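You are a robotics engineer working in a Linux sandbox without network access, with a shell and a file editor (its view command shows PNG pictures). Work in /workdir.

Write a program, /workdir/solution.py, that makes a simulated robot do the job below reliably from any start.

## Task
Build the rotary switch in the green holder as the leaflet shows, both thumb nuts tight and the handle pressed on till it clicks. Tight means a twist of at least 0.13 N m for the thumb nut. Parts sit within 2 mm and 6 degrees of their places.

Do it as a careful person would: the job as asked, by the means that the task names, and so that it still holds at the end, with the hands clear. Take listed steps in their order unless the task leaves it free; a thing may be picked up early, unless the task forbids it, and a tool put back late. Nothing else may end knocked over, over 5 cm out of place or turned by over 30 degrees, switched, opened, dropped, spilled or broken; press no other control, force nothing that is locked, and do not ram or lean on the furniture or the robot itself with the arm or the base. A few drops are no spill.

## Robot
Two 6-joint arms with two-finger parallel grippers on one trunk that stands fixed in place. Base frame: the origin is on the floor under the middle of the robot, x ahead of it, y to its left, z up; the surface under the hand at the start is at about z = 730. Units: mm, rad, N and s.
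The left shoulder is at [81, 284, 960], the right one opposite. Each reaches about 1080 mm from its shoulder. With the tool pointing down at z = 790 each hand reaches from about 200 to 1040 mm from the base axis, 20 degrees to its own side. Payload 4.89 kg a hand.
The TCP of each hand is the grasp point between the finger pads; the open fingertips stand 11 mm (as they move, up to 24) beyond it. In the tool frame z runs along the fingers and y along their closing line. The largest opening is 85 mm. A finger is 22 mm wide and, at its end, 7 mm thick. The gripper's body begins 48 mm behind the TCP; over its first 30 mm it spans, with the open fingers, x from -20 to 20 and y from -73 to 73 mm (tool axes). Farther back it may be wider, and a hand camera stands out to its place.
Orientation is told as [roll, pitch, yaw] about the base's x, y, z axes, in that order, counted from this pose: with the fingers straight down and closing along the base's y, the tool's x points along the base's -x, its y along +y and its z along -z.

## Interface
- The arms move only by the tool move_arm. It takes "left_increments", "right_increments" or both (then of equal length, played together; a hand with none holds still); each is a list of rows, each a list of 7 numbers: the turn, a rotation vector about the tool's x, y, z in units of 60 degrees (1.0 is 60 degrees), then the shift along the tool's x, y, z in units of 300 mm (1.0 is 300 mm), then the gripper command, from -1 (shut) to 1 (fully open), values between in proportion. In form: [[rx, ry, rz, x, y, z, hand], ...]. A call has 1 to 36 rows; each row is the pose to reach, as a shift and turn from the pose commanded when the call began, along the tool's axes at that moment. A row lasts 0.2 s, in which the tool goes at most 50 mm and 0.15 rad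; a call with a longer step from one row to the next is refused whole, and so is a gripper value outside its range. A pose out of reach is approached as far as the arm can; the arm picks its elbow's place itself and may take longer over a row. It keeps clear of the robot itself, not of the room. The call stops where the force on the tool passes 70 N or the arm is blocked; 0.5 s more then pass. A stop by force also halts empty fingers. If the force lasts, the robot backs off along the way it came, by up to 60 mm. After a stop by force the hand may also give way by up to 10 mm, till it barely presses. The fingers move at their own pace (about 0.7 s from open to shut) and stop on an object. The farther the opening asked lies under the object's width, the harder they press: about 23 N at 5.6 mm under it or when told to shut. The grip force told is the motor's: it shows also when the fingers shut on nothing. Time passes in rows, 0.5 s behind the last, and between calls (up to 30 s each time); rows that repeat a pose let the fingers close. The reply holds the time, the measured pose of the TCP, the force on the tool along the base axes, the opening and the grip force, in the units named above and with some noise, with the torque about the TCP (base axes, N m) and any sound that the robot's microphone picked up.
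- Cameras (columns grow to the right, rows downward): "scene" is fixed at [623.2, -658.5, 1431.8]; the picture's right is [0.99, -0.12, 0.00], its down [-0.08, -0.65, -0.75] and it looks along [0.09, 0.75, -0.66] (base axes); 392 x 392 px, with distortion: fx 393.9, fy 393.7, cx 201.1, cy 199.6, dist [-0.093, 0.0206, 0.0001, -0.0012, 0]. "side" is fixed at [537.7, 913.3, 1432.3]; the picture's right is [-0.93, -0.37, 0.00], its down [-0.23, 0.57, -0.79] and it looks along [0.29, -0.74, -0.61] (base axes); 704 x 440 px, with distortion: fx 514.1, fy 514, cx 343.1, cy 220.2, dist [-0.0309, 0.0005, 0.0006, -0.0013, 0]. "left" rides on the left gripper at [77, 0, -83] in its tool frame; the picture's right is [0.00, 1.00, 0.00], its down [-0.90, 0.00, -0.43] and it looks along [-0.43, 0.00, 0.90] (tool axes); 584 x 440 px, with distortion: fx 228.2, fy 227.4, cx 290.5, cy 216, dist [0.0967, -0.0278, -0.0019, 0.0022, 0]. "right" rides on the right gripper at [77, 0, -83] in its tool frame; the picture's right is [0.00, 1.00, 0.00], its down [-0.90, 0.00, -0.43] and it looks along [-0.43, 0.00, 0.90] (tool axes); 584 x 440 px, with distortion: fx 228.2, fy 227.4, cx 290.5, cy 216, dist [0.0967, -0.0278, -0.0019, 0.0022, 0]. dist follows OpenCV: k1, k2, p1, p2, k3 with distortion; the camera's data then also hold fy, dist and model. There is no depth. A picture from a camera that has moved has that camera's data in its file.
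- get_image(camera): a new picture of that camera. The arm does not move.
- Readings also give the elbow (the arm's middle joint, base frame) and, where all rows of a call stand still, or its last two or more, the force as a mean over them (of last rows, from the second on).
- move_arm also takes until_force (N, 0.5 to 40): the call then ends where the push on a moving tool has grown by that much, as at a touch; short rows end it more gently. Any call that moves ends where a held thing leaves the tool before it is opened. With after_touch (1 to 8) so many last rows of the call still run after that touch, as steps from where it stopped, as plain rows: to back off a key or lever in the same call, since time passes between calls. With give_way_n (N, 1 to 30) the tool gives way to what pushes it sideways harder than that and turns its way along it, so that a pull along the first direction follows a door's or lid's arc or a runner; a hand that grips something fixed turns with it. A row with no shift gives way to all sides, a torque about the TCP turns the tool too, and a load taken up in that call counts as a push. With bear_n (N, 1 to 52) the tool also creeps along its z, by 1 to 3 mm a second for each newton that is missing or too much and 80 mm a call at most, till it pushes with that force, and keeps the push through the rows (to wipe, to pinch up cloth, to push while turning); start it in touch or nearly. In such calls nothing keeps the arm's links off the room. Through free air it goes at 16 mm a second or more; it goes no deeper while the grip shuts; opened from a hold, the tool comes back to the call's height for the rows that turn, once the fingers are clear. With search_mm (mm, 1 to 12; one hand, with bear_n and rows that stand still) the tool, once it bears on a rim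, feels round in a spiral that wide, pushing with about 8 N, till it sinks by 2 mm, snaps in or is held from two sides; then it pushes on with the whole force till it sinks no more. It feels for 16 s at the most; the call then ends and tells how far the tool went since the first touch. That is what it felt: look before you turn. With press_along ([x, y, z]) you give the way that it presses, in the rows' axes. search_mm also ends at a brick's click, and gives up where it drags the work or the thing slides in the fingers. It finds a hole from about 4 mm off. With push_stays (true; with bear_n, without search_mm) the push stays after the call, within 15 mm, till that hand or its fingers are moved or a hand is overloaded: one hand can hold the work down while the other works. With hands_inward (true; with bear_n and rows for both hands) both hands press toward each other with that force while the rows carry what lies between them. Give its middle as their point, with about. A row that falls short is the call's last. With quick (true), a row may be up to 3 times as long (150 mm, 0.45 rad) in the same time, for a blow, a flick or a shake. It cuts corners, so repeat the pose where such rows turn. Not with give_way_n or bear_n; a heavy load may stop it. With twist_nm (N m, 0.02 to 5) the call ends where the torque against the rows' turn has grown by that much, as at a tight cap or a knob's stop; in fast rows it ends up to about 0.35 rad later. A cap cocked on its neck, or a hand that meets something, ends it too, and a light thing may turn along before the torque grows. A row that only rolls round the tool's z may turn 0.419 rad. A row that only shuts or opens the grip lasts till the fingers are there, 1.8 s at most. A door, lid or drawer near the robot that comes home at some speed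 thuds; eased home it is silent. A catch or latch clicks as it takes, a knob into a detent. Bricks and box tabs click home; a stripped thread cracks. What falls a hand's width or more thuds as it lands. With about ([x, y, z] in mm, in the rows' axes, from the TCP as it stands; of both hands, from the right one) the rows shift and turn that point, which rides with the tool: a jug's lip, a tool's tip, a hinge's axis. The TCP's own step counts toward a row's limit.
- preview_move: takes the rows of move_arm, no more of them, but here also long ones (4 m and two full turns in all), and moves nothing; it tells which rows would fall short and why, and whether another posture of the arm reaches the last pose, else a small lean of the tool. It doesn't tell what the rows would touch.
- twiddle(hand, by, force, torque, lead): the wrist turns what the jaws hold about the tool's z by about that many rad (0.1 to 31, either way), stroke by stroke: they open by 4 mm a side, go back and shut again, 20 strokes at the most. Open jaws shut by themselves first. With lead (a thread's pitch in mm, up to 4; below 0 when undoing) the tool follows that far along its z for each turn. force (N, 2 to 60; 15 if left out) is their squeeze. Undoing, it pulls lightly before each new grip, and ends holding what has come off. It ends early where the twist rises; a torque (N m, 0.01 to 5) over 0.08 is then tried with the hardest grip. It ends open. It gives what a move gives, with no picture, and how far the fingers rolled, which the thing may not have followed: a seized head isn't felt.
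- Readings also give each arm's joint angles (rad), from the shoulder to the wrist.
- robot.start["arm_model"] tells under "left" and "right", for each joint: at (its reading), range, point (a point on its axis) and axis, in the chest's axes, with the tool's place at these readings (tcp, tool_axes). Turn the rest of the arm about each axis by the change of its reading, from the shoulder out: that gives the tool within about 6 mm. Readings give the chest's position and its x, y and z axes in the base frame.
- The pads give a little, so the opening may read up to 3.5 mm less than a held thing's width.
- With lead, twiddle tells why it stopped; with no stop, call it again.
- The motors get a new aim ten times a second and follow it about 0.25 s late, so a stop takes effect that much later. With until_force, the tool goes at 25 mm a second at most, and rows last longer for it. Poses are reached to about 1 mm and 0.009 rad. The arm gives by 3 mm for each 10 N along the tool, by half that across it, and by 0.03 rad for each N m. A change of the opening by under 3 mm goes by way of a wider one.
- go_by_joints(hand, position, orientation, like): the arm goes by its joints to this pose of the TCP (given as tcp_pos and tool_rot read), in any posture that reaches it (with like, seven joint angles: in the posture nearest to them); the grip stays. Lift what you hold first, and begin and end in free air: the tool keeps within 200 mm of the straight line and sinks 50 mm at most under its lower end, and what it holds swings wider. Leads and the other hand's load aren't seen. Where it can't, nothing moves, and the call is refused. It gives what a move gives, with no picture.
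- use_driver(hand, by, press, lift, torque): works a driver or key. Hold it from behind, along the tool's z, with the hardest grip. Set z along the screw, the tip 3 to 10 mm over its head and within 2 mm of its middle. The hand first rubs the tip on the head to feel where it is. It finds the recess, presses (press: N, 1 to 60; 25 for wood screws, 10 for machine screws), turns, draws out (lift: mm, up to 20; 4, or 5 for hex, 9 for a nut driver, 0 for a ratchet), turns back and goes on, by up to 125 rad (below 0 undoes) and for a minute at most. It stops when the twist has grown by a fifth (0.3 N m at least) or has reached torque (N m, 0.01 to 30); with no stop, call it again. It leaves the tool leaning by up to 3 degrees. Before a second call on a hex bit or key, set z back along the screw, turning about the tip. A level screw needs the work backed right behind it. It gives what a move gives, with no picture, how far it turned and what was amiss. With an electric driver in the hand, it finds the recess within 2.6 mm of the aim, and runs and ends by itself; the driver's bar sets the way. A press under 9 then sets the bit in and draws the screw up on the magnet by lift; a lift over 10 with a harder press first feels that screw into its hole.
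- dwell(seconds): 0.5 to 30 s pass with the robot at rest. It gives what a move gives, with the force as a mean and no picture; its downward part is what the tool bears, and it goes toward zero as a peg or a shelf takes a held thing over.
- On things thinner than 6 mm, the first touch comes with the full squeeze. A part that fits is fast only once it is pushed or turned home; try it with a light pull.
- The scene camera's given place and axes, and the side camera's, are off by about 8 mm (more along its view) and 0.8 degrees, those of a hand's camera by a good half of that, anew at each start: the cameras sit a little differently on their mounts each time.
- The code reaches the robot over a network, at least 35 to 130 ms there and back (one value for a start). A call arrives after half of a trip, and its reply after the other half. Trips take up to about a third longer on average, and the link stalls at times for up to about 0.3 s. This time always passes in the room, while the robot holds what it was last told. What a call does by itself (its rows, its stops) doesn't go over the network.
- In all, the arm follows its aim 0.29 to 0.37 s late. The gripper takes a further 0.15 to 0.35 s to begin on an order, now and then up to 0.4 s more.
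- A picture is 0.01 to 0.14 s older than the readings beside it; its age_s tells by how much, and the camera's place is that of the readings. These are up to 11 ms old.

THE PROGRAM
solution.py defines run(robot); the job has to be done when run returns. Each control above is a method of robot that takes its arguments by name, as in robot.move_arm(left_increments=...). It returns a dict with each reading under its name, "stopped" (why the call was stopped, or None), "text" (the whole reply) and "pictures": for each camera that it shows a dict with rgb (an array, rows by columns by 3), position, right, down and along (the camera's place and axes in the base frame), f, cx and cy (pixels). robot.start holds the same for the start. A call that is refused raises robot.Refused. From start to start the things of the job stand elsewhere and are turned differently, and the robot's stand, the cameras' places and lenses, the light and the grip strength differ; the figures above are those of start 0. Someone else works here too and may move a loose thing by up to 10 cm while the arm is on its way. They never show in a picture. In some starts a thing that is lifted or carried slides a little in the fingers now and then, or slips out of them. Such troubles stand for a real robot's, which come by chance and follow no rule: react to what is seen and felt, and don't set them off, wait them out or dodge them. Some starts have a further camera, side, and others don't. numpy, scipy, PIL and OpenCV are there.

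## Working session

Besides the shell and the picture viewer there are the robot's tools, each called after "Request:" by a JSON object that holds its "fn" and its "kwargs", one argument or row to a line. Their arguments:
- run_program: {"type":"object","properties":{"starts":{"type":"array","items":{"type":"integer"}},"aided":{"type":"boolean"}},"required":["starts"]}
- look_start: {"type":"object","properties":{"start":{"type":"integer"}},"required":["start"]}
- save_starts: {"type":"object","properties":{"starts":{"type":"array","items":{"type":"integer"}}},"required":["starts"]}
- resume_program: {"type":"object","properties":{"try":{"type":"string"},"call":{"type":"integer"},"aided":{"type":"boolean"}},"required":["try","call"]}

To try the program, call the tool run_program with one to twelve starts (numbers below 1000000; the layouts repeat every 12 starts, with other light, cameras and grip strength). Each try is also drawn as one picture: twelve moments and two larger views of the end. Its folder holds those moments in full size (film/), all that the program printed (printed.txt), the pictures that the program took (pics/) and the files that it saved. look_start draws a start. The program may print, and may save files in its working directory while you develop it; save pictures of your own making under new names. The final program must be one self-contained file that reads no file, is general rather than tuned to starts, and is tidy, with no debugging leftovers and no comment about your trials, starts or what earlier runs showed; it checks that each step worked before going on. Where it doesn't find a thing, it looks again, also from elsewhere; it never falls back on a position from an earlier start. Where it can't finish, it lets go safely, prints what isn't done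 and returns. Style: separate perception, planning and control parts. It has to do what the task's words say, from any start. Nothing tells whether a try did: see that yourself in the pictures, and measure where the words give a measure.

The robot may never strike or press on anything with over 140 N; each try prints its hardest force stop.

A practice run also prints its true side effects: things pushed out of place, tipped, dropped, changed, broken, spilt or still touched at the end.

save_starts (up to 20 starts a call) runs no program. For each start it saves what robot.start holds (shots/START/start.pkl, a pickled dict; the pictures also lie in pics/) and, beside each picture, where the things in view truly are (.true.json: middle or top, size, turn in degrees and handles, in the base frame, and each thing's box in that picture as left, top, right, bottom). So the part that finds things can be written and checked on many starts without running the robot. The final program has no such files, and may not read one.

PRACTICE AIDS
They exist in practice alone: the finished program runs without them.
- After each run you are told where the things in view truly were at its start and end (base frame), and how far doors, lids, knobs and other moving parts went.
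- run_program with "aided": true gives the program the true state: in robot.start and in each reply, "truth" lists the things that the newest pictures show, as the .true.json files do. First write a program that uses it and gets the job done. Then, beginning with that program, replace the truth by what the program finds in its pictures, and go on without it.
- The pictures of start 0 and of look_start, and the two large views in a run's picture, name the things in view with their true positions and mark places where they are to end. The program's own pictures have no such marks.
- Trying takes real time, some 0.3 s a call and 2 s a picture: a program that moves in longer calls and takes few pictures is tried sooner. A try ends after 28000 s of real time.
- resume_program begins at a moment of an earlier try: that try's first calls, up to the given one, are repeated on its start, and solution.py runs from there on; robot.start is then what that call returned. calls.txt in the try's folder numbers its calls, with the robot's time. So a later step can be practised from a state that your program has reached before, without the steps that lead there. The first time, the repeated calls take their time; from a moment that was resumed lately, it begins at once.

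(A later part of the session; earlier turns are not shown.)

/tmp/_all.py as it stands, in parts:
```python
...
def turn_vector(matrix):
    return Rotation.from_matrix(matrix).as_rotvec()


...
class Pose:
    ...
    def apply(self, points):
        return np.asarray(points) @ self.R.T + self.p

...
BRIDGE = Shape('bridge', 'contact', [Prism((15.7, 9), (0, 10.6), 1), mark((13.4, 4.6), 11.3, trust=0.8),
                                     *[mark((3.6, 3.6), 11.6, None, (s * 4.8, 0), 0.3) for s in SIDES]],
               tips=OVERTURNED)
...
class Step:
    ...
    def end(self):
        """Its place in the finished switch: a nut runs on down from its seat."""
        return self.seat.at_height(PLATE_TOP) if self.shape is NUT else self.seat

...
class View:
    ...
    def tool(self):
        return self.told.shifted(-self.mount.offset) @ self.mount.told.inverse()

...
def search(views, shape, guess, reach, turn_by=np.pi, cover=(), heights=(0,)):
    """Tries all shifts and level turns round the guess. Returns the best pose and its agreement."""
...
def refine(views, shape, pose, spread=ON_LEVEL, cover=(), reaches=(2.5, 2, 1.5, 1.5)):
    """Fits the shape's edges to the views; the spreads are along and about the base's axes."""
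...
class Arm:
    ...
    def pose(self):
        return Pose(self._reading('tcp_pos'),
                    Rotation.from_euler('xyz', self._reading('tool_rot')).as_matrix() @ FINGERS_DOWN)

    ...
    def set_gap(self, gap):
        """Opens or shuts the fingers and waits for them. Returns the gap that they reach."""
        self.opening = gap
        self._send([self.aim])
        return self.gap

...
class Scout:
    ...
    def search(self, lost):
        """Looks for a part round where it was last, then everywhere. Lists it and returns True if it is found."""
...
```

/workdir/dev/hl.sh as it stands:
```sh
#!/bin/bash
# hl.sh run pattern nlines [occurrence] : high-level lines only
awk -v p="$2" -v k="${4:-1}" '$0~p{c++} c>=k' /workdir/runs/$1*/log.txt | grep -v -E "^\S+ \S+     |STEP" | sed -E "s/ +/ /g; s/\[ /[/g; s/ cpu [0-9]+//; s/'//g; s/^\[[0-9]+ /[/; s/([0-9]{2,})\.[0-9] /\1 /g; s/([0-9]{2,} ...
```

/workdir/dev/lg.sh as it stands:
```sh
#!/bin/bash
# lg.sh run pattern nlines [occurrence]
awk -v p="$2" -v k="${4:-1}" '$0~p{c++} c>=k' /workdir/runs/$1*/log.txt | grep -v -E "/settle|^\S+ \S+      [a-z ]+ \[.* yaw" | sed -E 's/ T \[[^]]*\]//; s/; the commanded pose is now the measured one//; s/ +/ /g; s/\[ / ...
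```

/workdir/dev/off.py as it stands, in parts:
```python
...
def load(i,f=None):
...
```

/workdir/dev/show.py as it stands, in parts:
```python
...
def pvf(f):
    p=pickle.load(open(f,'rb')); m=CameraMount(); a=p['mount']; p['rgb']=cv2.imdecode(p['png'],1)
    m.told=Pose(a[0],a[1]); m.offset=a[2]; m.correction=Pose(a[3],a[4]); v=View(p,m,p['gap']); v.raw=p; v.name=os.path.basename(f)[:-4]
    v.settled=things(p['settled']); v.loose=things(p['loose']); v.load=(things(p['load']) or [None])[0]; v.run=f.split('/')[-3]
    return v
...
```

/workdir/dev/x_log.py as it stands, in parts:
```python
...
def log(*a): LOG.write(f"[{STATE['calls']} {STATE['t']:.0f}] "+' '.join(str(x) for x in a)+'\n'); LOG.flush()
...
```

View /workdir/tmp/a.png

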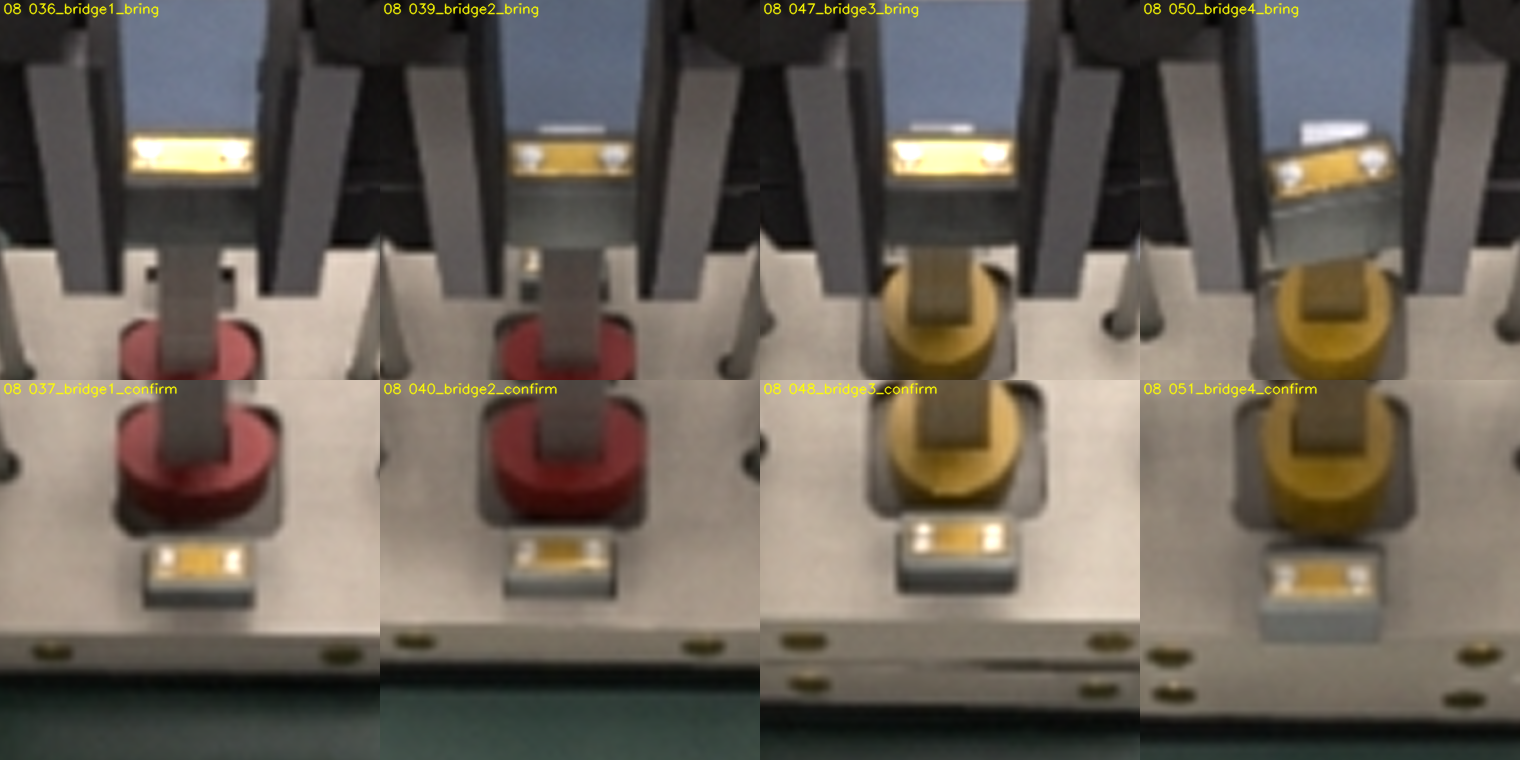

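```bash
cd /workdir/dev; cat > t_stat.py <<'E'
import glob,re,collections,numpy as np,sys
gaps=collections.defaultdict(list); placed=collections.defaultdict(list); srch=[]; feel=collections.defaultdict(list)
lo=int(sys.argv[1])
for f in sorted(glob.glob('/workdir/runs/*/log.txt')):
    run=f.split('/')[-2]
    if int(run[:3])<lo: continue
    L=open(f).read().split('\n'); take=None; step=None
    for i,l in enumerate(L):
        m=re.search(r'STEP (.*) cpu',l)
        if m: step=m[1]
        m=re.search(r'TAKE ([a-z ]+) \[.*tilt (\d+).* w ([\d.]+) open',l)
        if m: take=(m[1],int(m[2]),float(m[3]))
        m=re.search(r'grasp/set_gap.* gap ([\d.]+)',l)
        if m and take and take[1]==0: gaps[take[0]].append((round(float(m[1])-take[2],1),run))
        m=re.search(r'PLACED ([a-z ]+) \[(.*)\] \[(.*)\] ([-\d.]+)',l)
        if m: placed[m[1]].append((float(m[4]),run,step))
        if 'search_downward' in l:
            ov=lambda s:[float(x) for x in re.search(r'over \[(.*)\]',s)[1].split()] if 'over [' in s else None
            srch.append((step,run,ov(L[i-1]),ov(L[i+1])))
for k,v in gaps.items():
    a=np.array([x[0] for x in v]); print(k,len(a),np.percentile(a,[0,2,10,50,90,98,100]).round(1),[x for x in v if abs(x[0]-np.median(a))>0.9])
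print()
for k,v in placed.items():
    a=np.array([x[0] for x in v]); print(k,len(a),np.percentile(a,[0,2,5,10,25,50,90]).round(2),[(x[0],x[1][:3]+x[1][9:],x[2][-1]) for x in sorted(v)[:5]])
print()
for s in sorted(srch,key=lambda s:re.sub(r'\d','',s[0])):
    if '8008' in s[1] and 'deck' in s[0]: continue
    print(s[0],s[1][:3]+s[1][9:],s[2] and s[2][2],'->',s[3] and np.round(s[3],1),end=' | ')
E
python t_stat.py 15
```

```text
rear plate 55 [-0.3 -0.3 -0.1  0.   0.2  0.3  0.3] []
spindle 49 [-0.3 -0.2 -0.2  0.   0.2  0.3  0.3] []
deck 160 [-0.4 -0.3 -0.2  0.   0.2  0.3  0.4] []
red cam 42 [-0.5 -0.4 -0.4 -0.2  0.   0.2  0.3] []
bridge 225 [-16.   -0.4  -0.2   0.    0.2   0.5   1.7] [(-16.0, '021_start5012'), (-15.8, '022_start6000'), (-15.9, '022_start6002'), (1.5, '022_start6009'), (1.7, '026_start8008')]
yellow cam 36 [-19.  -19.   -0.4  -0.2   0.    0.3   0.4] [(-19.0, '022_start6003'), (-19.0, '022_start6010')]
blue cam 37 [-0.2 -0.2 -0.2  0.   0.1  0.2  0.2] []
front plate 50 [-0.4 -0.4 -0.1  0.1  0.3  0.3  0.3] []
thumb nut 84 [-0.8 -0.7 -0.5  0.3  0.9  1.   1.1] [(-0.8, '022_start6007'), (-0.8, '026_start8010')]
marking plate 39 [-0.2 -0.2 -0.2  0.   0.2  0.2  0.3] []
handle 38 [-0.5 -0.4 -0.2  0.1  0.3  0.8  1.9] [(1.9, '022_start6001')]

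rear plate 63 [0.51 0.52 0.53 0.55 0.58 0.6  0.64] [(0.51, '01614', 'e'), (0.52, '0226005', 'e'), (0.52, '0268012', 'e'), (0.53, '0201004', 'e'), (0.54, '0246005', 'e')]
spindle 58 [0.33 0.34 0.37 0.37 0.45 0.55 0.72] [(0.33, '01614', 'e'), (0.34, '0226004', 'e'), (0.34, '0236004', 'e'), (0.37, '01726', 'e'), (0.37, '01838', 'e')]
deck 160 [0.66 0.67 0.69 0.69 0.71 0.73 0.74] [(0.66, '0226008', '2'), (0.66, '0226008', '3'), (0.66, '0268004', '1'), (0.67, '0268008', '2'), (0.69, '01724', '1')]
red cam 47 [0.39 0.41 0.41 0.44 0.47 0.5  0.53] [(0.39, '0268008', 'm'), (0.41, '01840', 'm'), (0.41, '0226000', 'm'), (0.41, '0236004', 'm'), (0.42, '01724', 'm')]
bridge 257 [0.02 0.11 0.29 0.34 0.42 0.52 0.62] [(0.02, '0226003', '1'), (0.05, '0203003', '1'), (0.08, '0226009', '1'), (0.08, '0268007', '3'), (0.1, '01727', '1')]
yellow cam 44 [0.48 0.52 0.53 0.55 0.59 0.63 0.69] [(0.48, '0213007', 'm'), (0.53, '0236004', 'm'), (0.53, '0268004', 'm'), (0.55, '0203003', 'm'), (0.55, '0226007', 'm')]
blue cam 41 [0.48 0.48 0.48 0.49 0.51 0.53 0.56] [(0.48, '01726', 'm'), (0.48, '0226004', 'm'), (0.48, '0268012', 'm'), (0.48, '0268013', 'm'), (0.49, '0268004', 'm')]
front plate 45 [0.49 0.5  0.53 0.55 0.58 0.59 0.64] [(0.49, '0268005', 'e'), (0.5, '0226007', 'e'), (0.52, '0236004', 'e'), (0.55, '01731', 'e'), (0.55, '0215009', 'e')]
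thumb nut 87 [0.48 0.59 0.62 0.63 0.66 0.67 0.71] [(0.48, '0268004', '2'), (0.53, '0268004', '1'), (0.61, '01840', '1'), (0.61, '0268012', '1'), (0.62, '0201001', '1')]
marking plate 34 [0.71 0.71 0.71 0.72 0.74 0.76 0.78] [(0.71, '0226008', 'e'), (0.71, '0236004', 'e'), (0.71, '0268004', 'e'), (0.72, '0215012', 'e'), (0.72, '0226001', 'e')]
handle 29 [0.47 0.48 0.48 0.51 0.52 0.55 0.59] [(0.47, '0268006', 'e'), (0.48, '0236010', 'e'), (0.49, '0268012', 'e'), (0.51, '0201001', 'e'), (0.51, '0226000', 'e')]

blue cam 01726 3.4 -> [-3.9  2.   0.3] | blue cam 01728 7.2 -> [ 0.2 -1.9 -0.7] | blue cam 0268006 33.9 -> [-1.8 -0.8 33.4] | blue cam 0268006 34.0 -> [ 1.4 -3.2 32.5] | blue cam 0268006 31.1 -> [-0.2 -2.4  0. ] | bridge 3 01614 3.81 -> [ 0.  -1.7  3.4] | bridge 3 01614 4.31 -> [-2.7  2.3  4.3] | bridge 3 01614 4.59 -> [-1.8 -1.6  4.5] | bridge 3 01614 4.99 -> [5.2 4.8 5.1] | bridge 3 01614 4.19 -> [0.2 0.1 3.9] | bridge 3 01614 4.59 -> [ 3.7 -3.3  4.4] | bridge 3 01614 5.3 -> [-1.6  2.4  4.5] | bridge 3 01614 5.23 -> [ 3.2 -2.2  4.3] | bridge 3 01614 4.31 -> [ 3.7 -0.2  4.3] | bridge 3 01614 4.73 -> [-0.8 -2.7  4.7] | bridge 3 01614 4.6 -> [-0.2  2.4  3.5] | bridge 3 01614 4.49 -> [9.6 0.  4.4] | bridge 3 01614 5.0 -> [1.2 1.4 3.8] | bridge 3 01614 4.85 -> [-1.1  0.5  4. ] | bridge 3 01614 3.58 -> [ 2.  -2.6  4. ] | bridge 3 01614 4.49 -> [-3.4  2.8  4.4] | bridge 3 01614 5.21 -> [-1.8  2.1  4.7] | bridge 3 01614 5.39 -> [-2.   0.4  4.2] | bridge 3 01726 4.07 -> [ 1.1 -2.1 -0.4] | bridge 5 01726 4.51 -> [-1.1 -1.9 -0.2] | bridge 1 01728 3.22 -> [-2.5 -1.9 -0. ] | bridge 3 01728 3.21 -> [-1.  -1.3 -0.3] | bridge 6 01728 2.9 -> [-5.4 -0.6 -0.1] | bridge 5 01945 2.9 -> [5.3 0.2 0. ] | bridge 2 0201004 4.97 -> [3.2 1.5 0.3] | bridge 4 0203003 3.41 -> [-2.7 -0.5  0.2] | bridge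 2 0214011 2.78 -> [-1.4  1.6 -0.4] | bridge 3 0215009 4.21 -> [-1.3 -2.4  0.2] | bridge 4 0215009 4.27 -> [-0.7  2.7 -0.2] | bridge 2 0215012 4.39 -> [ 0.3 -2.7 -0.2] | bridge 5 0215012 2.77 -> [ 1.2 -1.2 -0.1] | bridge 1 0226002 3.74 -> [-0.6 -2.6  0.2] | bridge 4 0226002 3.8 -> [-1.2  0.9 -0.1] | bridge 5 0226003 2.81 -> [-1.9 -1.8 -0.2] | bridge 3 0226005 3.52 -> [ 0.2  0.9 -0.1] | bridge 1 0226006 2.08 -> [-1.7 -1.2 -1.6] | bridge 6 0226007 3.4 -> [-1.8 -5.5  2. ] | bridge 5 0226008 4.11 -> [-1.8 -2.   0.2] | bridge 5 0226009 3.61 -> [-2.2 -2.9 -0.1] | bridge 6 0226009 4.73 -> [-5.   2.7 -0. ] | bridge 2 0226010 4.59 -> [-1.7 -1.7  0.8] | bridge 5 0226010 3.3 -> [-1.6 -1.8 -0.6] | bridge 1 0226011 2.98 -> [ 0.6 -1.5 -0.9] | bridge 3 0236004 3.51 -> [-0.9 -2.5  0.3] | bridge 3 0268008 4.6 -> [-2.1  1.   0. ] | bridge 4 0268008 3.08 -> [-2.6  0.4  2.1] | bridge 6 0268011 3.38 -> [-2.6 -1.9  0.6] | bridge 1 0268012 3.4 -> [-1.2 -1.  -1.2] | bridge 3 0268012 3.2 -> [-1.6 -1.6 -0.5] | bridge 5 0268012 3.03 -> [ 3.2  1.  -0.1] | deck 2 01724 47.9 -> [ 0.1 -0.5  0.1] | deck 2 01734 2.22 -> [-1.7 -0.7  2.3] | deck 2 01734 1.81 -> [ 1.4 -1.1  1.6] | deck 3 01840 33.2 -> [-0.6  0.6  0.2] | deck 2 0201004 10.5 -> [-0.6 -2.2 10.4] | deck 1 0213007 4.2 -> [-1.2  1.1  4.6] | deck 1 0213007 4.3 -> [-1.1  1.3  4.2] | deck 2 0214011 3.4 -> [1.2 0.9 3.7] | deck 2 0214011 3.5 -> [ 0.6 -0.6  3. ] | front plate 0268006 18.6 -> [0.2 0.1 0.1] | handle 0226010 8.0 -> [0.  0.4 0.2] | marking plate 01728 5.3 -> [-2.  -1.4  0.1] | marking plate 01945 5.2 -> [-0.1 -0.8  0. ] | marking plate 0201001 5.3 -> [ 1.  -0.   0.2] | marking plate 0213007 6.2 -> [-0.3  1.1  0.5] | marking plate 0215009 5.8 -> [-0.6 -0.1  0.2] | marking plate 0226001 4.8 -> [-1.1  0.2  0.2] | marking plate 0226005 5.2 ->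 [-0.9  1.5  0.6] | marking plate 0226007 6.2 -> [-0.2  1.6  0.2] | marking plate 0226009 5.5 -> [-2.   0.4  0.4] | marking plate 0226010 4.3 -> [-1.8 -0.8 -0.3] | marking plate 0226011 4.3 -> [-0.4 -0.4 -0.1] | marking plate 0236000 4.8 -> [0.5 0.2 0. ] | marking plate 0236004 5.0 -> [-1.9 -0.4  0.2] | marking plate 0268005 5.0 -> [-1.1 -0.8  0.4] | marking plate 0268009 4.7 -> [-2.  -0.7  0.8] | marking plate 0268011 4.4 -> [-2.7  0.5 -0.2] | marking plate 0268013 5.9 -> [ 0.2  0.6 -0.2] | marking plate 0268015 5.4 -> [-2.2  0.6  0.5] | rear plate 01517 6.9 -> [-0.2 -0.1 -0.8] | rear plate 01734 6.5 -> [ 0.2  0.5 -1.6] | rear plate 01840 6.3 -> [-0.7 -0.4  0.2] | rear plate 0202005 6.9 -> [-0.4 -0.4  0.4] | rear plate 0203003 7.0 -> [-0.3  0.   0.1] | rear plate 0226001 7.5 -> [-0.1 -0.6  0.2] | rear plate 0226003 6.7 -> [-0.7  0.4  0.4] | rear plate 0226005 7.7 -> [-0.   0.   0.5] | rear plate 0236000 6.49 -> [ 0.1  0.9 -0.6] | rear plate 0236004 7.4 -> [-0.2 -0.5  0.5] | rear plate 0246001 6.5 -> [-0.3 -0.   0.1] | rear plate 0246005 7.4 -> [-0.2  0.1 -0. ] | rear plate 0257014 6.2 -> [ 0.2 -0.1 -0.5] | rear plate 0268004 1.8 -> [-0.2 -0.2  0.1] | rear plate 0268006 2.2 -> [-0.2  0.7  0.6] | rear plate 0268009 6.6 -> [ 0.3  0.4 -0.7] | rear plate 0268013 3.6 -> [-0.7  0.3  3.7] | rear plate 0268013 3.7 -> [-0.6  0.2  3.5] | rear plate 0268013 5.8 -> [-0.2 -0.2  5. ] | rear plate 0268013 5.6 -> [-0.2 -0.5  4.2] | rear plate 0268013 7.3 -> [ 0.1  0.4 -0. ] | red cam 01728 63.49 -> [ 2.4  2.  57.2] | red cam 01728 55.9 -> [ 0.5  0.9 -0.4] | red cam 0236004 63.1 -> [-0.6 -1.6  0.5] | red cam 0268009 3.3 -> [1.6 1.  0.1] | spindle 01727 11.6 -> [-1.1 -0.8 -0.8] | spindle 0236000 12.11 -> [-0.1  1.5 -1. ] | spindle 0257026 13.0 -> [ 1.2  0.4 -0.2] | spindle 0268013 12.09 ->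 [-0.8  0.8 -0.7] | thumb nut 2 0213007 2.7 -> [ 1.9  0.9 -1.6] | yellow cam 01840 3.7 -> [-1.9 -2.9 -0.7] | yellow cam 0268011 3.5 -> [ 0.6 -2.1 -0.2] | yellow cam 0268013 4.3 -> [-1.8  0.3 -0.1] | 
```

```bash
cd /workdir/runs; for f in 0{18,19,20,21,22,23,24,25,26}*/log.txt; do grep -v -E "^\S+ \S+     " $f | grep -A2 -E "PLACED" | grep -B1 -A1 EXAMINE | sed -E "s/ +/ /g; s/\[ /[/g; s/ cpu [0-9]+//; s/EXAMINE.*sc 1.00//; s/^\[[0-9 ]+\]//" | grep -v '^--' | paste - - - | sed "s|^|${f%%/*}|" | cut -c1-230; done
```

```text
020_start3003 PLACED bridge [-0.37 0.11 -0.04] [-0.2 -0.11 -0.59] 0.05	  -> bridge [809.5 155.5 774.6] yaw -90 tilt 0 sc 0.59	 STEP bridge 2
021_start3007 PLACED spindle [0.08 2.64 -0.87] [0.71 -0. 0.33] 0.68	  -> spindle [790.3 4.3 789.1] yaw 88 tilt 0 sc 0.57 TRUE d [1 1 0] tilt 0	 STEP deck 1
021_start4011 PLACED bridge [0.5 -0.57 -0.02] [0.21 0.23 -0.9 ] 0.13	  -> bridge [810.7 155.6 774. ] yaw -90 tilt 0 sc 0.60 TRUE d [0 -1 0] tilt 0	 STEP bridge 2
022_start6003 PLACED bridge [0.55 1.34 0.12] [-0.15 -0.03 0.57] 0.02	  -> bridge [810.3 153.9 774.2] yaw 90 tilt 0 sc 0.59	 STEP bridge 2
022_start6006 PLACED bridge [-0.59 -1.3 0.5 ] [0.8 -1.14 1.09] 0.24	  -> bridge [657.6 53.6 774.2] yaw 91 tilt 0 sc 0.56	 STEP bridge 2
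022_start6008 PLACED bridge [-1.15 -0.75 0.45] [1.65 -0.18 -0.97] 0.23	  -> bridge [858.4 3.2 804. ] yaw 92 tilt 0 sc 0.59	 STEP bridge 6
022_start6009 PLACED bridge [0.53 -0.6 -0.12] [-0.28 0.06 0.98] 0.08	  -> bridge [809.6 104.3 774.3] yaw 89 tilt 0 sc 0.54	 STEP bridge 2
026_start8004 PLACED thumb nut [0.11 -0.18 -1.36] [2.56 5.15 0.06] 0.48	  -> thumb nut [840.2 135.4 820.1] yaw -40 tilt 0 sc 0.63	 STEP marking plate
026_start8007 PLACED bridge [-0. 0. 0.] [0. -0. 0.] 0.11	  -> bridge [809.8 154.8 774.2] yaw -90 tilt 0 sc 0.59	 STEP bridge 2
026_start8007 PLACED bridge [0.47 0.04 0.21] [0.16 -0.39 2.89] 0.08	  -> bridge [809.7 153.9 789.1] yaw 89 tilt 0 sc 0.52	 STEP bridge 4
026_start8009 PLACED bridge [-0.2 -1.12 0.61] [1.18 -0.06 -0.19] 0.27	  -> bridge [721.6 3.6 789.1] yaw -90 tilt 0 sc 0.62	 STEP deck 3
```

```bash
cd /workdir/dev; ./hl.sh 026_start8013 "STEP rear plate" 30; ./lg.sh 026_start8013 "STEP rear plate" 60 | grep -E "over|sink|draw|LOOK|grasp" | cut -c1-180
```

```text
[172] TAKE rear plate [685 265 770] yaw 15 tilt 0 sc 0.68 left w 56 open 78 lean [-0 0.] cost 0.8
[219] SEEN (rear plate, [-0.19 0.09 -0 ] [0 0 0.16], 0.68)
[257] TROUBLE the rear plate does not go into its seat
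[257] RECOVER
[259] PUT [560 164 730 ] yaw 90 tilt 0 False
[300] EXAMINE rear plate [560 164 770] yaw 90 tilt 0 sc 1.00 -> rear plate [560 163 770] yaw 90 tilt 0 sc 0.60
[300] TAKE rear plate [560 163 770] yaw 90 tilt 0 sc 0.60 left w 56 open 78 lean [-0 -0.] cost 0.3
[312] SEEN (rear plate, [-0.1 -0.05 0 ] [-0 0 0.1], 0.63)
[367] TROUBLE the rear plate does not go into its seat
[367] RECOVER
[373] PUT [560 164 730 ] yaw 90 tilt 0 False
[414] EXAMINE rear plate [560 164 770] yaw 90 tilt 0 sc 1.00 -> rear plate [557 158 770] yaw 91 tilt 0 sc 0.61
[414] TAKE rear plate [557 158 770] yaw 91 tilt 0 sc 0.61 left w 56 open 78 lean [-0 -0.] cost 0.3
[426] SEEN (rear plate, [0.04 -0.15 -0 ] [-0 -0 0.12], 0.64)
[459] PLACED rear plate [-0.16 -0.16 -0.43] [-0.26 0.43 -0.17] 0.6
[459] TAKE spindle [905 -30 777] yaw 90 tilt 0 sc 1.00 right w 10 open 32 lean [0.2 -0 ] cost 3.9
[479] SEEN (spindle, [-0.43 0.12 -0 ] [0 -0 0.19], 1.0)
[531] PLACED spindle [0.11 0.7 -0.49] [0.39 -0.39 0.14] 0.52
[531] TAKE deck [766 412 737] yaw 175 tilt 0 sc 0.72 left w 56 open 78 lean [0 -0.] cost 0.8
[549] SEEN (deck, [0.12 -0.14 -0 ] [-0 -0 -0.07], 0.78)
[587] PLACED deck [-1.16 -0.8 -0.12] [0.26 0.02 -0.35] 0.74
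[587] TAKE red cam [665 174 735] yaw -33 tilt 0 sc 0.69 left w 17 open 39 lean [-0 0.] cost 0.1
[593] SEEN (red cam, [0.24 0.12 0 ] [-0 0 0.26], 0.75)
[622] PLACED red cam [-0.49 -0.57 -0.29] [0.2 0.16 -0.43] 0.5
[622] TAKE bridge [891 47 735] yaw -75 tilt 0 sc 0.73 left w 16 open 38 lean [-0 -0.] cost 1.9
[628] SEEN (bridge, [-0.37 0.48 0 ] [-0 -0 0.68], 0.7)
[662] PLACED bridge [-0.15 -0.04 0.16] [-0.15 -0.13 -0.33] 0.53
[662] TAKE bridge [753 8 735] yaw 64 tilt 0 sc 0.72 right w 16 open 30 lean [0 0.] cost 3.2
[680] SEEN (bridge, [0.21 0.36 0 ] [-0 -0 0.42], 0.8)
[719] PLACED bridge [0.62 0.38 -0.22] [-1.35 0.28 -0.73] 0.51
[62 219] LOOK 027_rearplate_look_at
[66 228] l grasp/set_gap 1 p [686. 266.2 758.7] F [-0.6 -0.1 0.8] gap 56.1 38.4 
[70 238] over [-0.03 -0.06 9.5 ]
[71 239] l _sink/feel 3 {'until_force': 6} p [790.2 104.3 772.3] F [-1. -0.6 -0.2] gap 56.1 38.5 stopped in row 2 (left hand): force
[71 239] over [-0.03 -0.03 3.6 ]
[72 244] l _sink/search_downward 3 {'bear_n': 8, 'search_mm': 3} p [789.3 104.6 772.4] F [1.1 -0.2 0.2] gap 56.1 38.7 the left tool went since the first touch: [-0.9, 0.2, 0.2] sto
[72 244] over [-0.73 0.27 3.7 ]
[72 244] over [-0.73 0.27 3.7 ]
[73 245] l _draw_out/draw_up 4 p [789.4 104.6 782.2] F [-0.1 -0.2 -1.1] gap 56.1 39.0 
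[78 251] over [0.18 -0.03 8.9 ]
[79 252] l _sink/feel 3 {'until_force': 6} p [790.5 104.3 772.4] F [-0.5 1.5 1.3] gap 56.1 39.0 stopped in row 2 (left hand): force
[79 252] over [0.21 -0.03 3.7 ]
[80 257] l _sink/search_downward 3 {'bear_n': 8, 'search_mm': 4.5} p [789.7 104.6 772.2] F [0.6 -0.1 -0.1] gap 56.1 39.2 the left tool went since the first touch: [-0.7, 0.3, 0.0] 
[80 257] over [-0.59 0.21 3.5 ]
[80 257] over [-0.59 0.21 3.5 ]
[81 259] l _draw_out/draw_up 5 p [790.1 104.1 785.6] F [0.7 0.4 -1.4] gap 56.1 38.4 
[89 284] LOOK 028_rearplate_examine
[91 289] LOOK 029_rearplate_examine
[93 295] LOOK 030_rearplate_examine
[95 300] LOOK 031_rearplate_examine
[98 312] LOOK 032_rearplate_look_at
[100 320] l grasp/set_gap 1 p [560.7 163.9 759.1] F [0.1 0.2 0.1] gap 56.0 38.3 
[106 331] over [0.3 -0.32 10.5 ]
[107 332] l _sink/feel 3 {'until_force': 6} p [790.4 104.2 774.9] F [-0.2 -0.3 -0.2] gap 56.0 38.8 stopped in row 1 (left hand): force
[107 332] over [0.17 -0.2 5.8 ]
[108 342] l _sink/search_downward 3 {'bear_n': 8, 'search_mm': 3} p [789.5 103.3 774.1] F [1.5 -0.5 0.1] gap 56.0 38.9 the left tool went since the first touch: [-0.9, -1.0, -0.8] 
```

```bash
cd /workdir/dev; W=400 ./lg.sh 026_start8013 "STEP rear plate" 200 | grep -E "search_downward" | sed -E "s/.*gap [0-9. ]+//" | head -6; W=400 ./lg.sh 026_start8013 "STEP rear plate" 200 | grep -E "_sink/feel" | head -3 ; grep -E "search_downward" ../runs/026_start8013/log.txt | head -2 | cut -c1-600; grep -h -E "search_downward" ../runs/02[2-6]*/log.txt | sed -E "s/.*first touch: \[[^]]*\]//; s/\((left|right) hand\)//" | cut -c1-200 | sort | uniq -c; grep -h "CAL" ../runs/026_start8013/log.txt; grep -h "PLACED rear" ../runs/02[2-6]*/log.txt | sed -E "s/.*plate//" | tr '\n' ';'
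```

```text
the left tool went since the first touch: [-0.9, 0.2, 0.2] stopped in row 3 (left hand): it sank and bears again, or is held from two sides
the left tool went since the first touch: [-0.7, 0.3, 0.0] stopped in row 3 (left hand): it sank and bears again, or is held from two sides
the left tool went since the first touch: [-0.9, -1.0, -0.8] stopped in row 3 (left hand): it sank and bears again, or is held from two sides
the left tool went since the first touch: [0.1, -0.7, -1.1]
the left tool went since the first touch: [-0.3, 0.4, -7.2] stopped in row 3 (left hand): it sank and bears again, or is held from two sides
the right tool went since the first touch: [-1.1, 1.7, -0.6]
[71 239] l _sink/feel 3 {'until_force': 6} p [790.2 104.3 772.3] F [-1. -0.6 -0.2] gap 56.1 38.5 stopped in row 2 (left hand): force
[79 252] l _sink/feel 3 {'until_force': 6} p [790.5 104.3 772.4] F [-0.5 1.5 1.3] gap 56.1 39.0 stopped in row 2 (left hand): force
[107 332] l _sink/feel 3 {'until_force': 6} p [790.4 104.2 774.9] F [-0.2 -0.3 -0.2] gap 56.0 38.8 stopped in row 1 (left hand): force
[72 244]      l _sink/search_downward 3 {'bear_n': 8, 'search_mm': 3} p [789.3 104.6 772.4] F [ 1.1 -0.2  0.2] T [ 0.01  0.07 -0.01] gap 56.1 38.7 the left tool went since the first touch: [-0.9, 0.2, 0.2] stopped in row 3 (left hand): it sank and bears again, or is held from two sides; the commanded pose is now the measured one
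[80 257]      l _sink/search_downward 3 {'bear_n': 8, 'search_mm': 4.5} p [789.7 104.6 772.2] F [ 0.6 -0.1 -0.1] T [-0.06 -0.01 -0.03] gap 56.1 39.2 the left tool went since the first touch: [-0.7, 0.3, 0.0] stopped in row 3 (left hand): it sank and bears again, or is held from two sides; the commanded pose is now the measured one
     62 
      1  heard: snap stopped in row 3 : it sank and bears again, or is held from two sides; the commanded pose is now the measured one
     38  stopped in row 3 : it sank and bears again, or is held from two sides; the commanded pose is now the measured one
[17 50]  CAL [790.2 104.6 730. ] yaw 90 tilt 0 [ 3.47 -0.65 -5.19] [ 0.01 -0.11 -0.04]
[46 137]  CAL [790.2 104.6 730. ] yaw 90 tilt 0 [-0.21 -2.14  6.81] [ 0.51  0.16 -0.49]
 [ 0.42 -0.34 -0.34] [-0.05  0.05 -0.22] 0.64; [ 0.05 -0.36  0.05] [-0.06  0.8  -0.68] 0.58; [-0.18  0.11  0.34] [-0.12  0.47  0.23] 0.61; [-0.18 -0.49  0.14] [-0.17  0.59  0.06] 0.6; [ 0.2   0.73 -0.15] [ 0.31 -0.15 -0.2 ] 0.6; [-0.06 -0.02  0.5 ] [-0.08  0.41  0.12] 0.52; [-0.17  0.17  0.26] [ 0.03  0.09 -0.19] 0.65; [-0.22  0.93 -0.2 ] [ 0.2   0.42 -0.14] 0.6; [-0.44  0.03  0.41] [ 0.03  0.38 -0.22] 0.6; [-0.3  -0.49 -0.74] [-0.23  0.14 -0.02] 0.6; [ 0.01 -0.34  0.44] [ 0.03  0.31 -0.23] 0.61; [-0.02  0.44  0.31] [ 0.07 -0.    0.35] 0.59; [ 0.02 -0.09 -0.72] [-0.12  0.36  0.47] 0.64; [-0.53  0.78 -0.27] [0.47 0.47 0.04] 0.6; [-0.18  0.29  0.43] [-0.06  0.36  0.05] 0.59; [-0.38 -0.49 -0.14] [-0.07  0.36  0.  ] 0.59; [ 0.06 -0.06  0.26] [-0.15  0.26 -0.23] 0.54; [ 0.44 -0.04  0.05] [ 0.09  0.05 -0.14] 0.63; [-0.43  0.11  0.38] [-0.    0.42 -0.05] 0.6; [-0.33 -0.02  0.35] [ 0.12  0.23 -0.14] 0.64; [-0.1   0.61  0.12] [ 0.54  0.46 -0.05] 0.61; [ 0.15 -0.22 -0.65] [-0.06 -0.57  0.05] 0.63; [-0.5   0.45  0.19] [0.2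  0.57 0.08] 0.59; [-0.19 -0.77 -0.47] [-0.48  0.14  0.44] 0.56; [ 0.6   0.37 -0.61] [-0.   -0.55  0.  ] 0.57; [-0.18  0.    0.11] [ 0.04 -0.02  0.42] 0.61; [-0.34 -0.35 -0.29] [-0.46 -0.1   0.08] 0.59; [0.18 0.54 0.08] [ 0.22  0.42 -0.04] 0.59; [-0.07  0.33  0.21] [0.05 0.12 0.04] 0.62; [ 0.18 -0.25 -0.05] [ 0.15  0.21 -0.24] 0.65; [0.21 0.52 0.15] [ 0.09  0.48 -0.09] 0.63; [-0.33  0.35 -0.04] [-0.07  0.21 -0.3 ] 0.52; [-0.16 -0.16 -0.43] [-0.26  0.43 -0.17] 0.6; [ 0.04  0.16 -1.31] [ 0.35 -0.39  0.18] 0.56; [ 0.09  0.46 -0.05] [0.08 0.28 0.05] 0.64;
```

```bash
cd /workdir/dev; cat > t_tmp.py <<'E'
from show import *
import re
np.set_printoptions(suppress=True,precision=1,linewidth=200)
rows=[]
for d in sorted(glob.glob('/workdir/runs/02[2-6]*')):
    L=open(d+'/log.txt').read().split('\n')
    for f in sorted(glob.glob(d+'/v/*bridge?_bring*')):
        v=pvf(f); i=next(k for k,l in enumerate(L) if l.endswith('LOOK '+v.name))
        j=next((k for k in range(i+1,len(L)) if 'LOOK' in L[k]),len(L)); seg=L[i:j]
        ov=[[float(x) for x in re.search(r'over \[(.*)\]',s)[1].split()] for s in seg if 'over [' in s]
        ns=sum('search_downward' in s for s in seg)
        held=v.tool@v.load.pose
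        p,sc=search([v],BRIDGE,held,3,0.3,())
        t=refine([v],BRIDGE,p,(2,2,1.5,0.05,0.05,0.2))
        dl=v.tool.R.T@(t.middle-held.apply(BRIDGE.middle)); dr=np.degrees(turn_vector(t.pose.R@held.R.T))
        rows.append((ns,dl,dr,t.score))
        if ns or abs(dl[0])>1.2 or abs(dr[2])>3: print(v.run[1:3],v.run[9:],v.name[4:11],ns,'tool',dl,'rot',dr,f'{t.score:.2f}','first',ov[1][2] if len(ov)>1 else None,'end(tool)',(v.tool.R.T@np.array(ov[-1])) if ov else None)
a=np.array([np.r_[r[1],r[2],r[3]] for r in rows if not r[0]]); print(len(a),a.mean(0),a.std(0)*10)
E
python t_tmp.py
```

```text
22 6000 bridge2 0 tool [-1.6 -0.4  2. ] rot [-1.   2.5 -1.8] 0.58 first -0.19 end(tool) [0.1 0.2 0.2]
22 6000 bridge6 0 tool [-1.4 -0.3  1.8] rot [ 0.3  2.6 -1.5] 0.59 first 0.09 end(tool) [-0.5  0.4 -0.1]
22 6001 bridge1 0 tool [-2.1  0.3  1.4] rot [ 0.4  1.7 -0.5] 0.68 first -0.16 end(tool) [0.6 0.4 0.2]
22 6001 bridge3 0 tool [-1.3 -0.2  1.7] rot [-1.7 -1.4  0. ] 0.60 first 0.3 end(tool) [-0.1  0.3 -0.3]
22 6001 bridge5 0 tool [-1.2  0.3  1.1] rot [ 0.5 -1.1  0.1] 0.68 first 0.27 end(tool) [-0.1 -0.  -0.3]
22 6002 bridge1 1 tool [ 0.1 -0.1  0.3] rot [-0.3 -0.6 -0.6] 0.70 first 3.74 end(tool) [-0.6  2.6 -0.1]
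22 6002 bridge4 1 tool [-0.7  0.2  0.4] rot [-0.6  1.4  0.4] 0.48 first 3.8 end(tool) [1.2 0.8 0.1]
22 6003 bridge5 1 tool [-1.1  0.3  0.3] rot [ 0.  -0.  -0.4] 0.58 first 2.81 end(tool) [ 1.9 -1.8  0.1]
22 6004 bridge2 0 tool [-1.6  0.6  1.9] rot [-1.4  4.3  0.2] 0.56 first 0.31 end(tool) [-0.7 -0.7 -0.3]
22 6004 bridge3 0 tool [-1.3  0.1  1.4] rot [ 0.  -1.4 -0.6] 0.62 first -0.19 end(tool) [-0.7 -0.1  0.2]
22 6005 bridge3 1 tool [-0.2  0.6  0.4] rot [-0.1  0.7  0.1] 0.53 first 3.52 end(tool) [ 0.2 -0.7  0.1]
22 6005 bridge5 0 tool [-1.6 -0.1  1.9] rot [-0.4 -1.8  0.7] 0.73 first -0.08 end(tool) [1.  0.3 0.1]
22 6006 bridge1 1 tool [-1.5 -0.1  0.7] rot [-0.1 -0.1  1. ] 0.67 first 2.08 end(tool) [-1.7  1.4  1.6]
22 6006 bridge2 0 tool [-1.4 -0.   1.4] rot [-0.3  2.4  0.2] 0.47 first 0.01 end(tool) [ 0.7  0.2 -0. ]
22 6007 bridge6 1 tool [-0.9 -0.7  1.4] rot [0.6 2.3 0.3] 0.32 first 3.4 end(tool) [ 1.9 -5.5 -2. ]
22 6008 bridge5 1 tool [-1.2  0.1  1.1] rot [ 1.5 -0.1 -0. ] 0.63 first 4.11 end(tool) [-1.5  2.1 -0.2]
22 6009 bridge5 1 tool [-0.   0.2 -0. ] rot [-0.3  2.5 -0.6] 0.63 first 3.61 end(tool) [-2.1  2.9  0.2]
22 6009 bridge6 1 tool [-0.8 -0.2  1. ] rot [-0.7  1.5 14.5] 0.49 first 4.73 end(tool) [4.9 2.7 0. ]
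22 6010 bridge2 1 tool [-1.6  0.1  1.6] rot [-1.1 -0.3 -0.9] 0.55 first 4.59 end(tool) [ 1.3 -1.8 -0.8]
22 6010 bridge4 0 tool [-0.4  0.3  0.4] rot [ 0.2 -0.5  3.3] 0.55 first -0.19 end(tool) [0.3 0.4 0.2]
22 6010 bridge5 1 tool [-0.5  0.   1. ] rot [ 0.1 -1.  -0.2] 0.68 first 3.3 end(tool) [-1.5  1.8  0.7]
22 6011 bridge1 1 tool [-1.9 -0.6  0.4] rot [-1.   1.7 -2.5] 0.30 first 2.98 end(tool) [0.5 1.5 1. ]
22 6011 bridge6 0 tool [-0.6 -0.3  1.7] rot [-0.6  2.3 -3.5] 0.48 first 1.17 end(tool) [-0.7  0.2 -1.2]
23 6000 bridge3 0 tool [-1.2 -0.2  1.5] rot [ 0.4 -1.3  0.4] 0.64 first 0.3 end(tool) [ 0.4 -0.2 -0.3]
23 6000 bridge4 0 tool [-1.9 -0.2  1.8] rot [0.4 2.4 0.3] 0.55 first -0.1 end(tool) [ 0.3 -0.2  0.1]
23 6000 bridge5 0 tool [-1.3 -0.2  1.5] rot [ 0.1 -1.9  0.2] 0.64 first 0.3 end(tool) [ 0.9  0.  -0.3]
23 6004 bridge3 1 tool [0.2 0.1 0.6] rot [ 0.1 -0.6 -1. ] 0.63 first 3.51 end(tool) [-0.5  2.5 -0.2]
23 6004 bridge6 0 tool [ 1.4  0.6 -0.4] rot [ 1.1 -2.2 -5. ] 0.46 first 0.02 end(tool) [-0.7 -0.2 -0. ]
23 6010 bridge4 0 tool [-1.9  0.4  1.8] rot [-0.   1.3 -0.4] 0.63 first -0.1 end(tool) [-0.5 -0.3  0.1]
23 6010 bridge5 0 tool [-1.3 -0.   1.8] rot [-0.5 -1.5 -0.5] 0.63 first -0.11 end(tool) [-0.1  0.4  0.1]
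26 8004 bridge5 0 tool [-2.  -0.4  1. ] rot [-0.7  0.7 -0.4] 0.56 first -1.0 end(tool) [0.1 0.2 1. ]
26 8005 bridge1 0 tool [-1.5 -0.3  1.6] rot [ 0.1  1.7 -0.1] 0.65 first 0.1 end(tool) [ 0.3  0.2 -0.1]
26 8005 bridge3 0 tool [-1.9 -0.2  1.9] rot [-0.7  0.6  0.3] 0.67 first 0.08 end(tool) [-0.2  0.3 -0.1]
26 8005 bridge4 0 tool [-1.2  0.1  0.7] rot [-0.5  3.  -1.1] 0.75 first -1.21 end(tool) [-0.4  0.9  1.2]
26 8007 bridge6 0 tool [ 1.7  0.5 -2.7] rot [ 0.4 -3.  -0.8] 0.49 first 0.41 end(tool) [ 0.1  0.4 -0.4]
26 8008 bridge3 1 tool [-1.6 -0.   2.1] rot [ 0.5 -1.9  0.2] 0.66 first 4.6 end(tool) [-2.  -0.7 -0.1]
26 8008 bridge4 1 tool [ 1.6 -0.7 -0. ] rot [-3.  -2.1  9.5] 0.57 first 3.08 end(tool) [ 2.6  0.5 -2.1]
26 8010 bridge6 0 tool [-1.5 -0.3  1.5] rot [-0.1  2.4 -0.7] 0.59 first 0.11 end(tool) [ 0.6 -0.2 -0.1]
26 8011 bridge6 1 tool [-2.2 -0.3  0.9] rot [0.1 0.6 1.9] 0.62 first 3.38 end(tool) [ 2.2 -1.1  0.1]
26 8012 bridge1 1 tool [-1.2 -0.3  1.6] rot [-0.9 -3.6  2.2] 0.59 first 3.4 end(tool) [-1.4  1.1  1. ]
26 8012 bridge3 1 tool [-0.  -0.5  0.9] rot [-0.4 -0.7 -1.5] 0.55 first 3.2 end(tool) [-1.6  1.5  0.4]
26 8012 bridge5 1 tool [-1.1 -0.5  1.6] rot [-0.8 -3.   1.5] 0.54 first 3.03 end(tool) [ 2.9 -1.   0.5]
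26 8014 bridge1 0 tool [-1.6  0.3  1.7] rot [ 1.8 -4.5 -1.1] 0.54 first 0.1 end(tool) [-0.3 -0.9 -0.1]
26 8014 bridge2 0 tool [-1.9  0.3  1.8] rot [-0.5  2.4 -0.3] 0.56 first -0.4 end(tool) [-0.1  0.4  0.4]
26 8014 bridge3 0 tool [-1.5  0.3  1.7] rot [ 1.4 -1.7 -3.9] 0.55 first 0.11 end(tool) [-0.1 -0.  -0.1]
26 8015 bridge1 0 tool [-1.3  0.   1.8] rot [ 0.8 -0.4 -0.9] 0.71 first 0.1 end(tool) [-0.3  0.5 -0.1]
26 8015 bridge4 0 tool [-1.3 -0.7  1.7] rot [-0.2  1.9  0.1] 0.43 first -0.11 end(tool) [0.2 0.1 0.1]
26 8015 bridge6 0 tool [-2.   0.1  2.1] rot [0.1 5.  0.7] 0.52 first -0.01 end(tool) [ 0.4 -0.3  0. ]
140 [-0.6  0.1  0.7 -0.1  0.5 -0.1  0.6] [ 6.9  3.2  8.5  7.7 25.3 11.1  1. ]
```

```bash
cd /workdir/dev; ./hl.sh 026_start8012 "STEP red cam" 34; echo; ./lg.sh 026_start8012 "STEP red cam" 400 | grep -E "_take/|look_at" | cut -c1-170 | head -24; echo; grep -n -B4 -A8 "left the tool" ../runs/026_start8009/log.txt | sed -E 's/ T \[[^]]*\]//; s/ +/ /g' | cut -c1-260 | head -40
```

```text
[722] TAKE red cam [739 -90 735] yaw 88 tilt 0 sc 0.73 left w 17 open 39 lean [-0 0.] cost 0.2
[728] SEEN (red cam, [-0.48 0.14 -0 ] [0 0 -0.3], 0.72)
[732] TROUBLE the fingers met something beside the red cam
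[732] RECOVER
[735] SEARCH red cam [739 -90 735] yaw -92 tilt 0 sc 0.72
[770] FALLEN 1 [red cam [739 -90 735] yaw 87 tilt 0 sc 0.67]
[798] EXAMINE red cam [739 -90 735] yaw 87 tilt 0 sc 0.67 -> red cam [739 -90 735] yaw 88 tilt 0 sc 0.72
[798] FOUND red cam [739 -90 735] yaw 88 tilt 0 sc 0.72 merit 0.64
[798] TAKE red cam [739 -90 735] yaw 88 tilt 0 sc 0.72 right w 23 open 46 lean [-0 0.] cost 2.1
[810] SEEN (red cam, [-0.54 0.14 -0 ] [0 -0 -0.41], 0.74)
[812] TROUBLE the fingers met something beside the red cam
[812] RECOVER
[815] SEARCH red cam [739 -90 735] yaw -92 tilt 0 sc 0.74
[865] FALLEN 1 [red cam [739 -90 735] yaw 88 tilt 0 sc 0.67]
[892] EXAMINE red cam [739 -90 735] yaw 88 tilt 0 sc 0.67 -> red cam [739 -90 735] yaw 88 tilt 0 sc 0.73
[892] FOUND red cam [739 -90 735] yaw 88 tilt 0 sc 0.73 merit 0.59
[892] TAKE red cam [739 -90 735] yaw 88 tilt 0 sc 0.73 right w 20 open 43 lean [0 0.] cost 9.3
[913] SEEN (red cam, [0.22 0.02 -0 ] [-0 -0 -0.33], 0.75)
[917] TROUBLE the fingers met something beside the red cam
[917] RECOVER
[920] SEARCH red cam [739 -90 735] yaw 87 tilt 0 sc 0.75
[970] FALLEN 1 [red cam [739 -90 735] yaw 88 tilt 0 sc 0.69]
[997] EXAMINE red cam [739 -90 735] yaw 88 tilt 0 sc 0.69 -> red cam [739 -90 735] yaw -92 tilt 0 sc 0.72
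[997] FOUND red cam [739 -90 735] yaw -92 tilt 0 sc 0.72 merit 0.53
[997] TAKE red cam [739 -90 735] yaw -92 tilt 0 sc 0.72 right w 20 open 42 lean [-0 -0.] cost 9.7
[1015] SEEN (red cam, [-0.28 -0 -0 ] [0 0 0.05], 0.74)
[1026] PUT [650 -55 730 ] yaw 90 tilt 0 True
[1040] TAKE red cam [650 -55 735] yaw 90 tilt 0 sc 1.00 right w 17 open 39 lean [0 -0.] cost 0.2
[1051] SEEN (red cam, [-0.41 -2.23 -0 ] [0 0 -0.45], 0.72)
[1087] PLACED red cam [-0.47 0.56 0.16] [-0.59 -1.03 0.52] 0.51
[1087] TAKE bridge [929 -286 735] yaw 29 tilt 0 sc 0.70 right w 16 open 38 lean [-0.05 0.09] cost 2.1
[1096] SEEN (bridge, [-0.09 0.18 0 ] [0 -0 -0.02], 0.63)
[1145] PLACED bridge [-0.73 0.83 -0.16] [0.44 -0.37 1.25] 0.56
[1145] TAKE bridge [977 -235 735] yaw -38 tilt 0 sc 0.72 right w 16 open 38 lean [0.06 0.08] cost 6.3

[239 728] l _take/travel 18 p [739.4 -92.3 790.3] F [-0.2 0.7 0.3] gap 39.5 0.1 
[240 728] LOOK 082_redcam_look_at
[242 732] l _take/feel 3 {'until_force': 6} p [740.5 -89.5 767. ] F [-0.4 -0.5 -0.2] gap 39.5 0.1 stopped in row 3 (left hand): force
[265 807] r _take/travel 25 p [739.1 -90.6 868.4] F [0.5 -0.4 0. ] gap 46.3 0.0 
[266 810] r _take/travel 8 p [739.7 -90.2 789. ] F [-0.2 0.8 0.3] gap 46.3 0.0 
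[267 810] LOOK 092_redcam_look_at
[268 812] r _take/feel 3 {'until_force': 6} p [739.1 -89.5 765.4] F [-0.5 0.2 0.4] gap 46.3 0.0 stopped in row 2 (right hand): force
[294 909] r _take/travel 25 p [746.5 -94.4 868. ] F [0.5 -0.1 0.3] gap 43.1 0.0 
[295 913] r _take/travel 14 p [736. -90.1 789. ] F [0.1 -0.6 -0.3] gap 43.1 0.2 
[296 913] LOOK 102_redcam_look_at
[298 917] r _take/feel 3 {'until_force': 6} p [741.7 -90.4 766.6] F [-0.6 -0.1 1.3] gap 43.1 0.0 stopped in row 1 (right hand): force
[324 1015] r _take/travel 26 p [742.6 -91. 788.2] F [-0.2 -0.2 0.2] gap 42.9 0.0 
[325 1015] LOOK 112_redcam_look_at
[329 1022] r _take/feel 3 {'until_force': 6} p [739.2 -90.2 755.2] F [0.7 -0.5 0.2] gap 42.9 0.0 
[338 1046] r _take/travel 26 p [649.6 -56.5 868.8] F [-0.7 -0.5 0.1] gap 39.3 0.1 
[339 1051] r _take/travel 18 p [646.9 -54.1 790.8] F [-0.6 -0.4 -0.5] gap 39.3 0.0 
[340 1051] LOOK 113_redcam_look_at
[342 1055] r _take/feel 3 {'until_force': 6} p [652.9 -56.5 761.9] F [0.4 -0.7 1.7] gap 39.3 0.1 
[364 1093] r _take/travel 24 p [923.5 -269.4 867.5] F [-0.5 -0.8 0. ] gap 37.7 0.1 
[365 1096] r _take/travel 8 p [929.1 -285.4 788.7] F [0. -0.7 -0.8] gap 37.7 0.1 
[366 1096] LOOK 115_bridge1_look_at
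[368 1100] r _take/feel 3 {'until_force': 6} p [928.4 -282.2 761. ] F [1. 0.3 -0.7] gap 37.7 0.1 
[384 1153] r _take/travel 30 p [971.5 -244.1 787.2] F [0. 0.2 0.1] gap 37.9 0.1 
[385 1153] LOOK 118_bridge2_look_at

102-[73 239] over [ 0.26 0.44 -0.7 ]
103-[74 240] r _sink/feel 3 {'until_force': 6} p [740.3 5.3 769.1] F [ 5.8 -9.7 11. ] gap 56.1 41.0 
104-[74 240] over [ 0.32 0.38 -0.7 ]
105-[75 242] r let_go/set_gap 1 p [738. 9. 766.7] F [ 2. -1. 9.1] gap 60.9 2.7 
106:[76 243] r _rise_over_switch/shift 10 p [737.8 9. 773.4] F [-0.4 0.7 0.3] gap 64.7 0.0 stopped in row 3 (right hand): the held thing left the tool; the commanded pose is now the measured one
107:[76 243] TROUBLE the right hand did not get through (stopped in row 3 (right hand): the held thing left the tool; the commanded pose is now the measured one)
108-[76 243] RECOVER
109-[77 245] r let_go/set_gap 1 p [737.8 9. 773.4] F [ 0.1 0.1 -0.4] gap 70.9 0.0 
110-[78 247] r _rise_over_switch/shift 10 p [736.6 8.5 872.4] F [ 0. -1.1 -0.5] gap 70.9 0.0 
111-[78 247] SEARCH rear plate [739.8 4.6 780.2] yaw 90 tilt 0 sc 1.00
112-[79 253] r view_again/travel 23 p [ 761.2 -111.8 884.8] F [0.3 1.3 0. ] gap 84.7 0.0 
113-[80 253] LOOK 028_rearplate_view_again
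114-[81 258] r view_again/travel 17 p [ 919.8 -121.7 892.1] F [ 0.2 -0.2 0. ] gap 84.7 0.0 
115-[82 258] LOOK 029_rearplate_view_again
```

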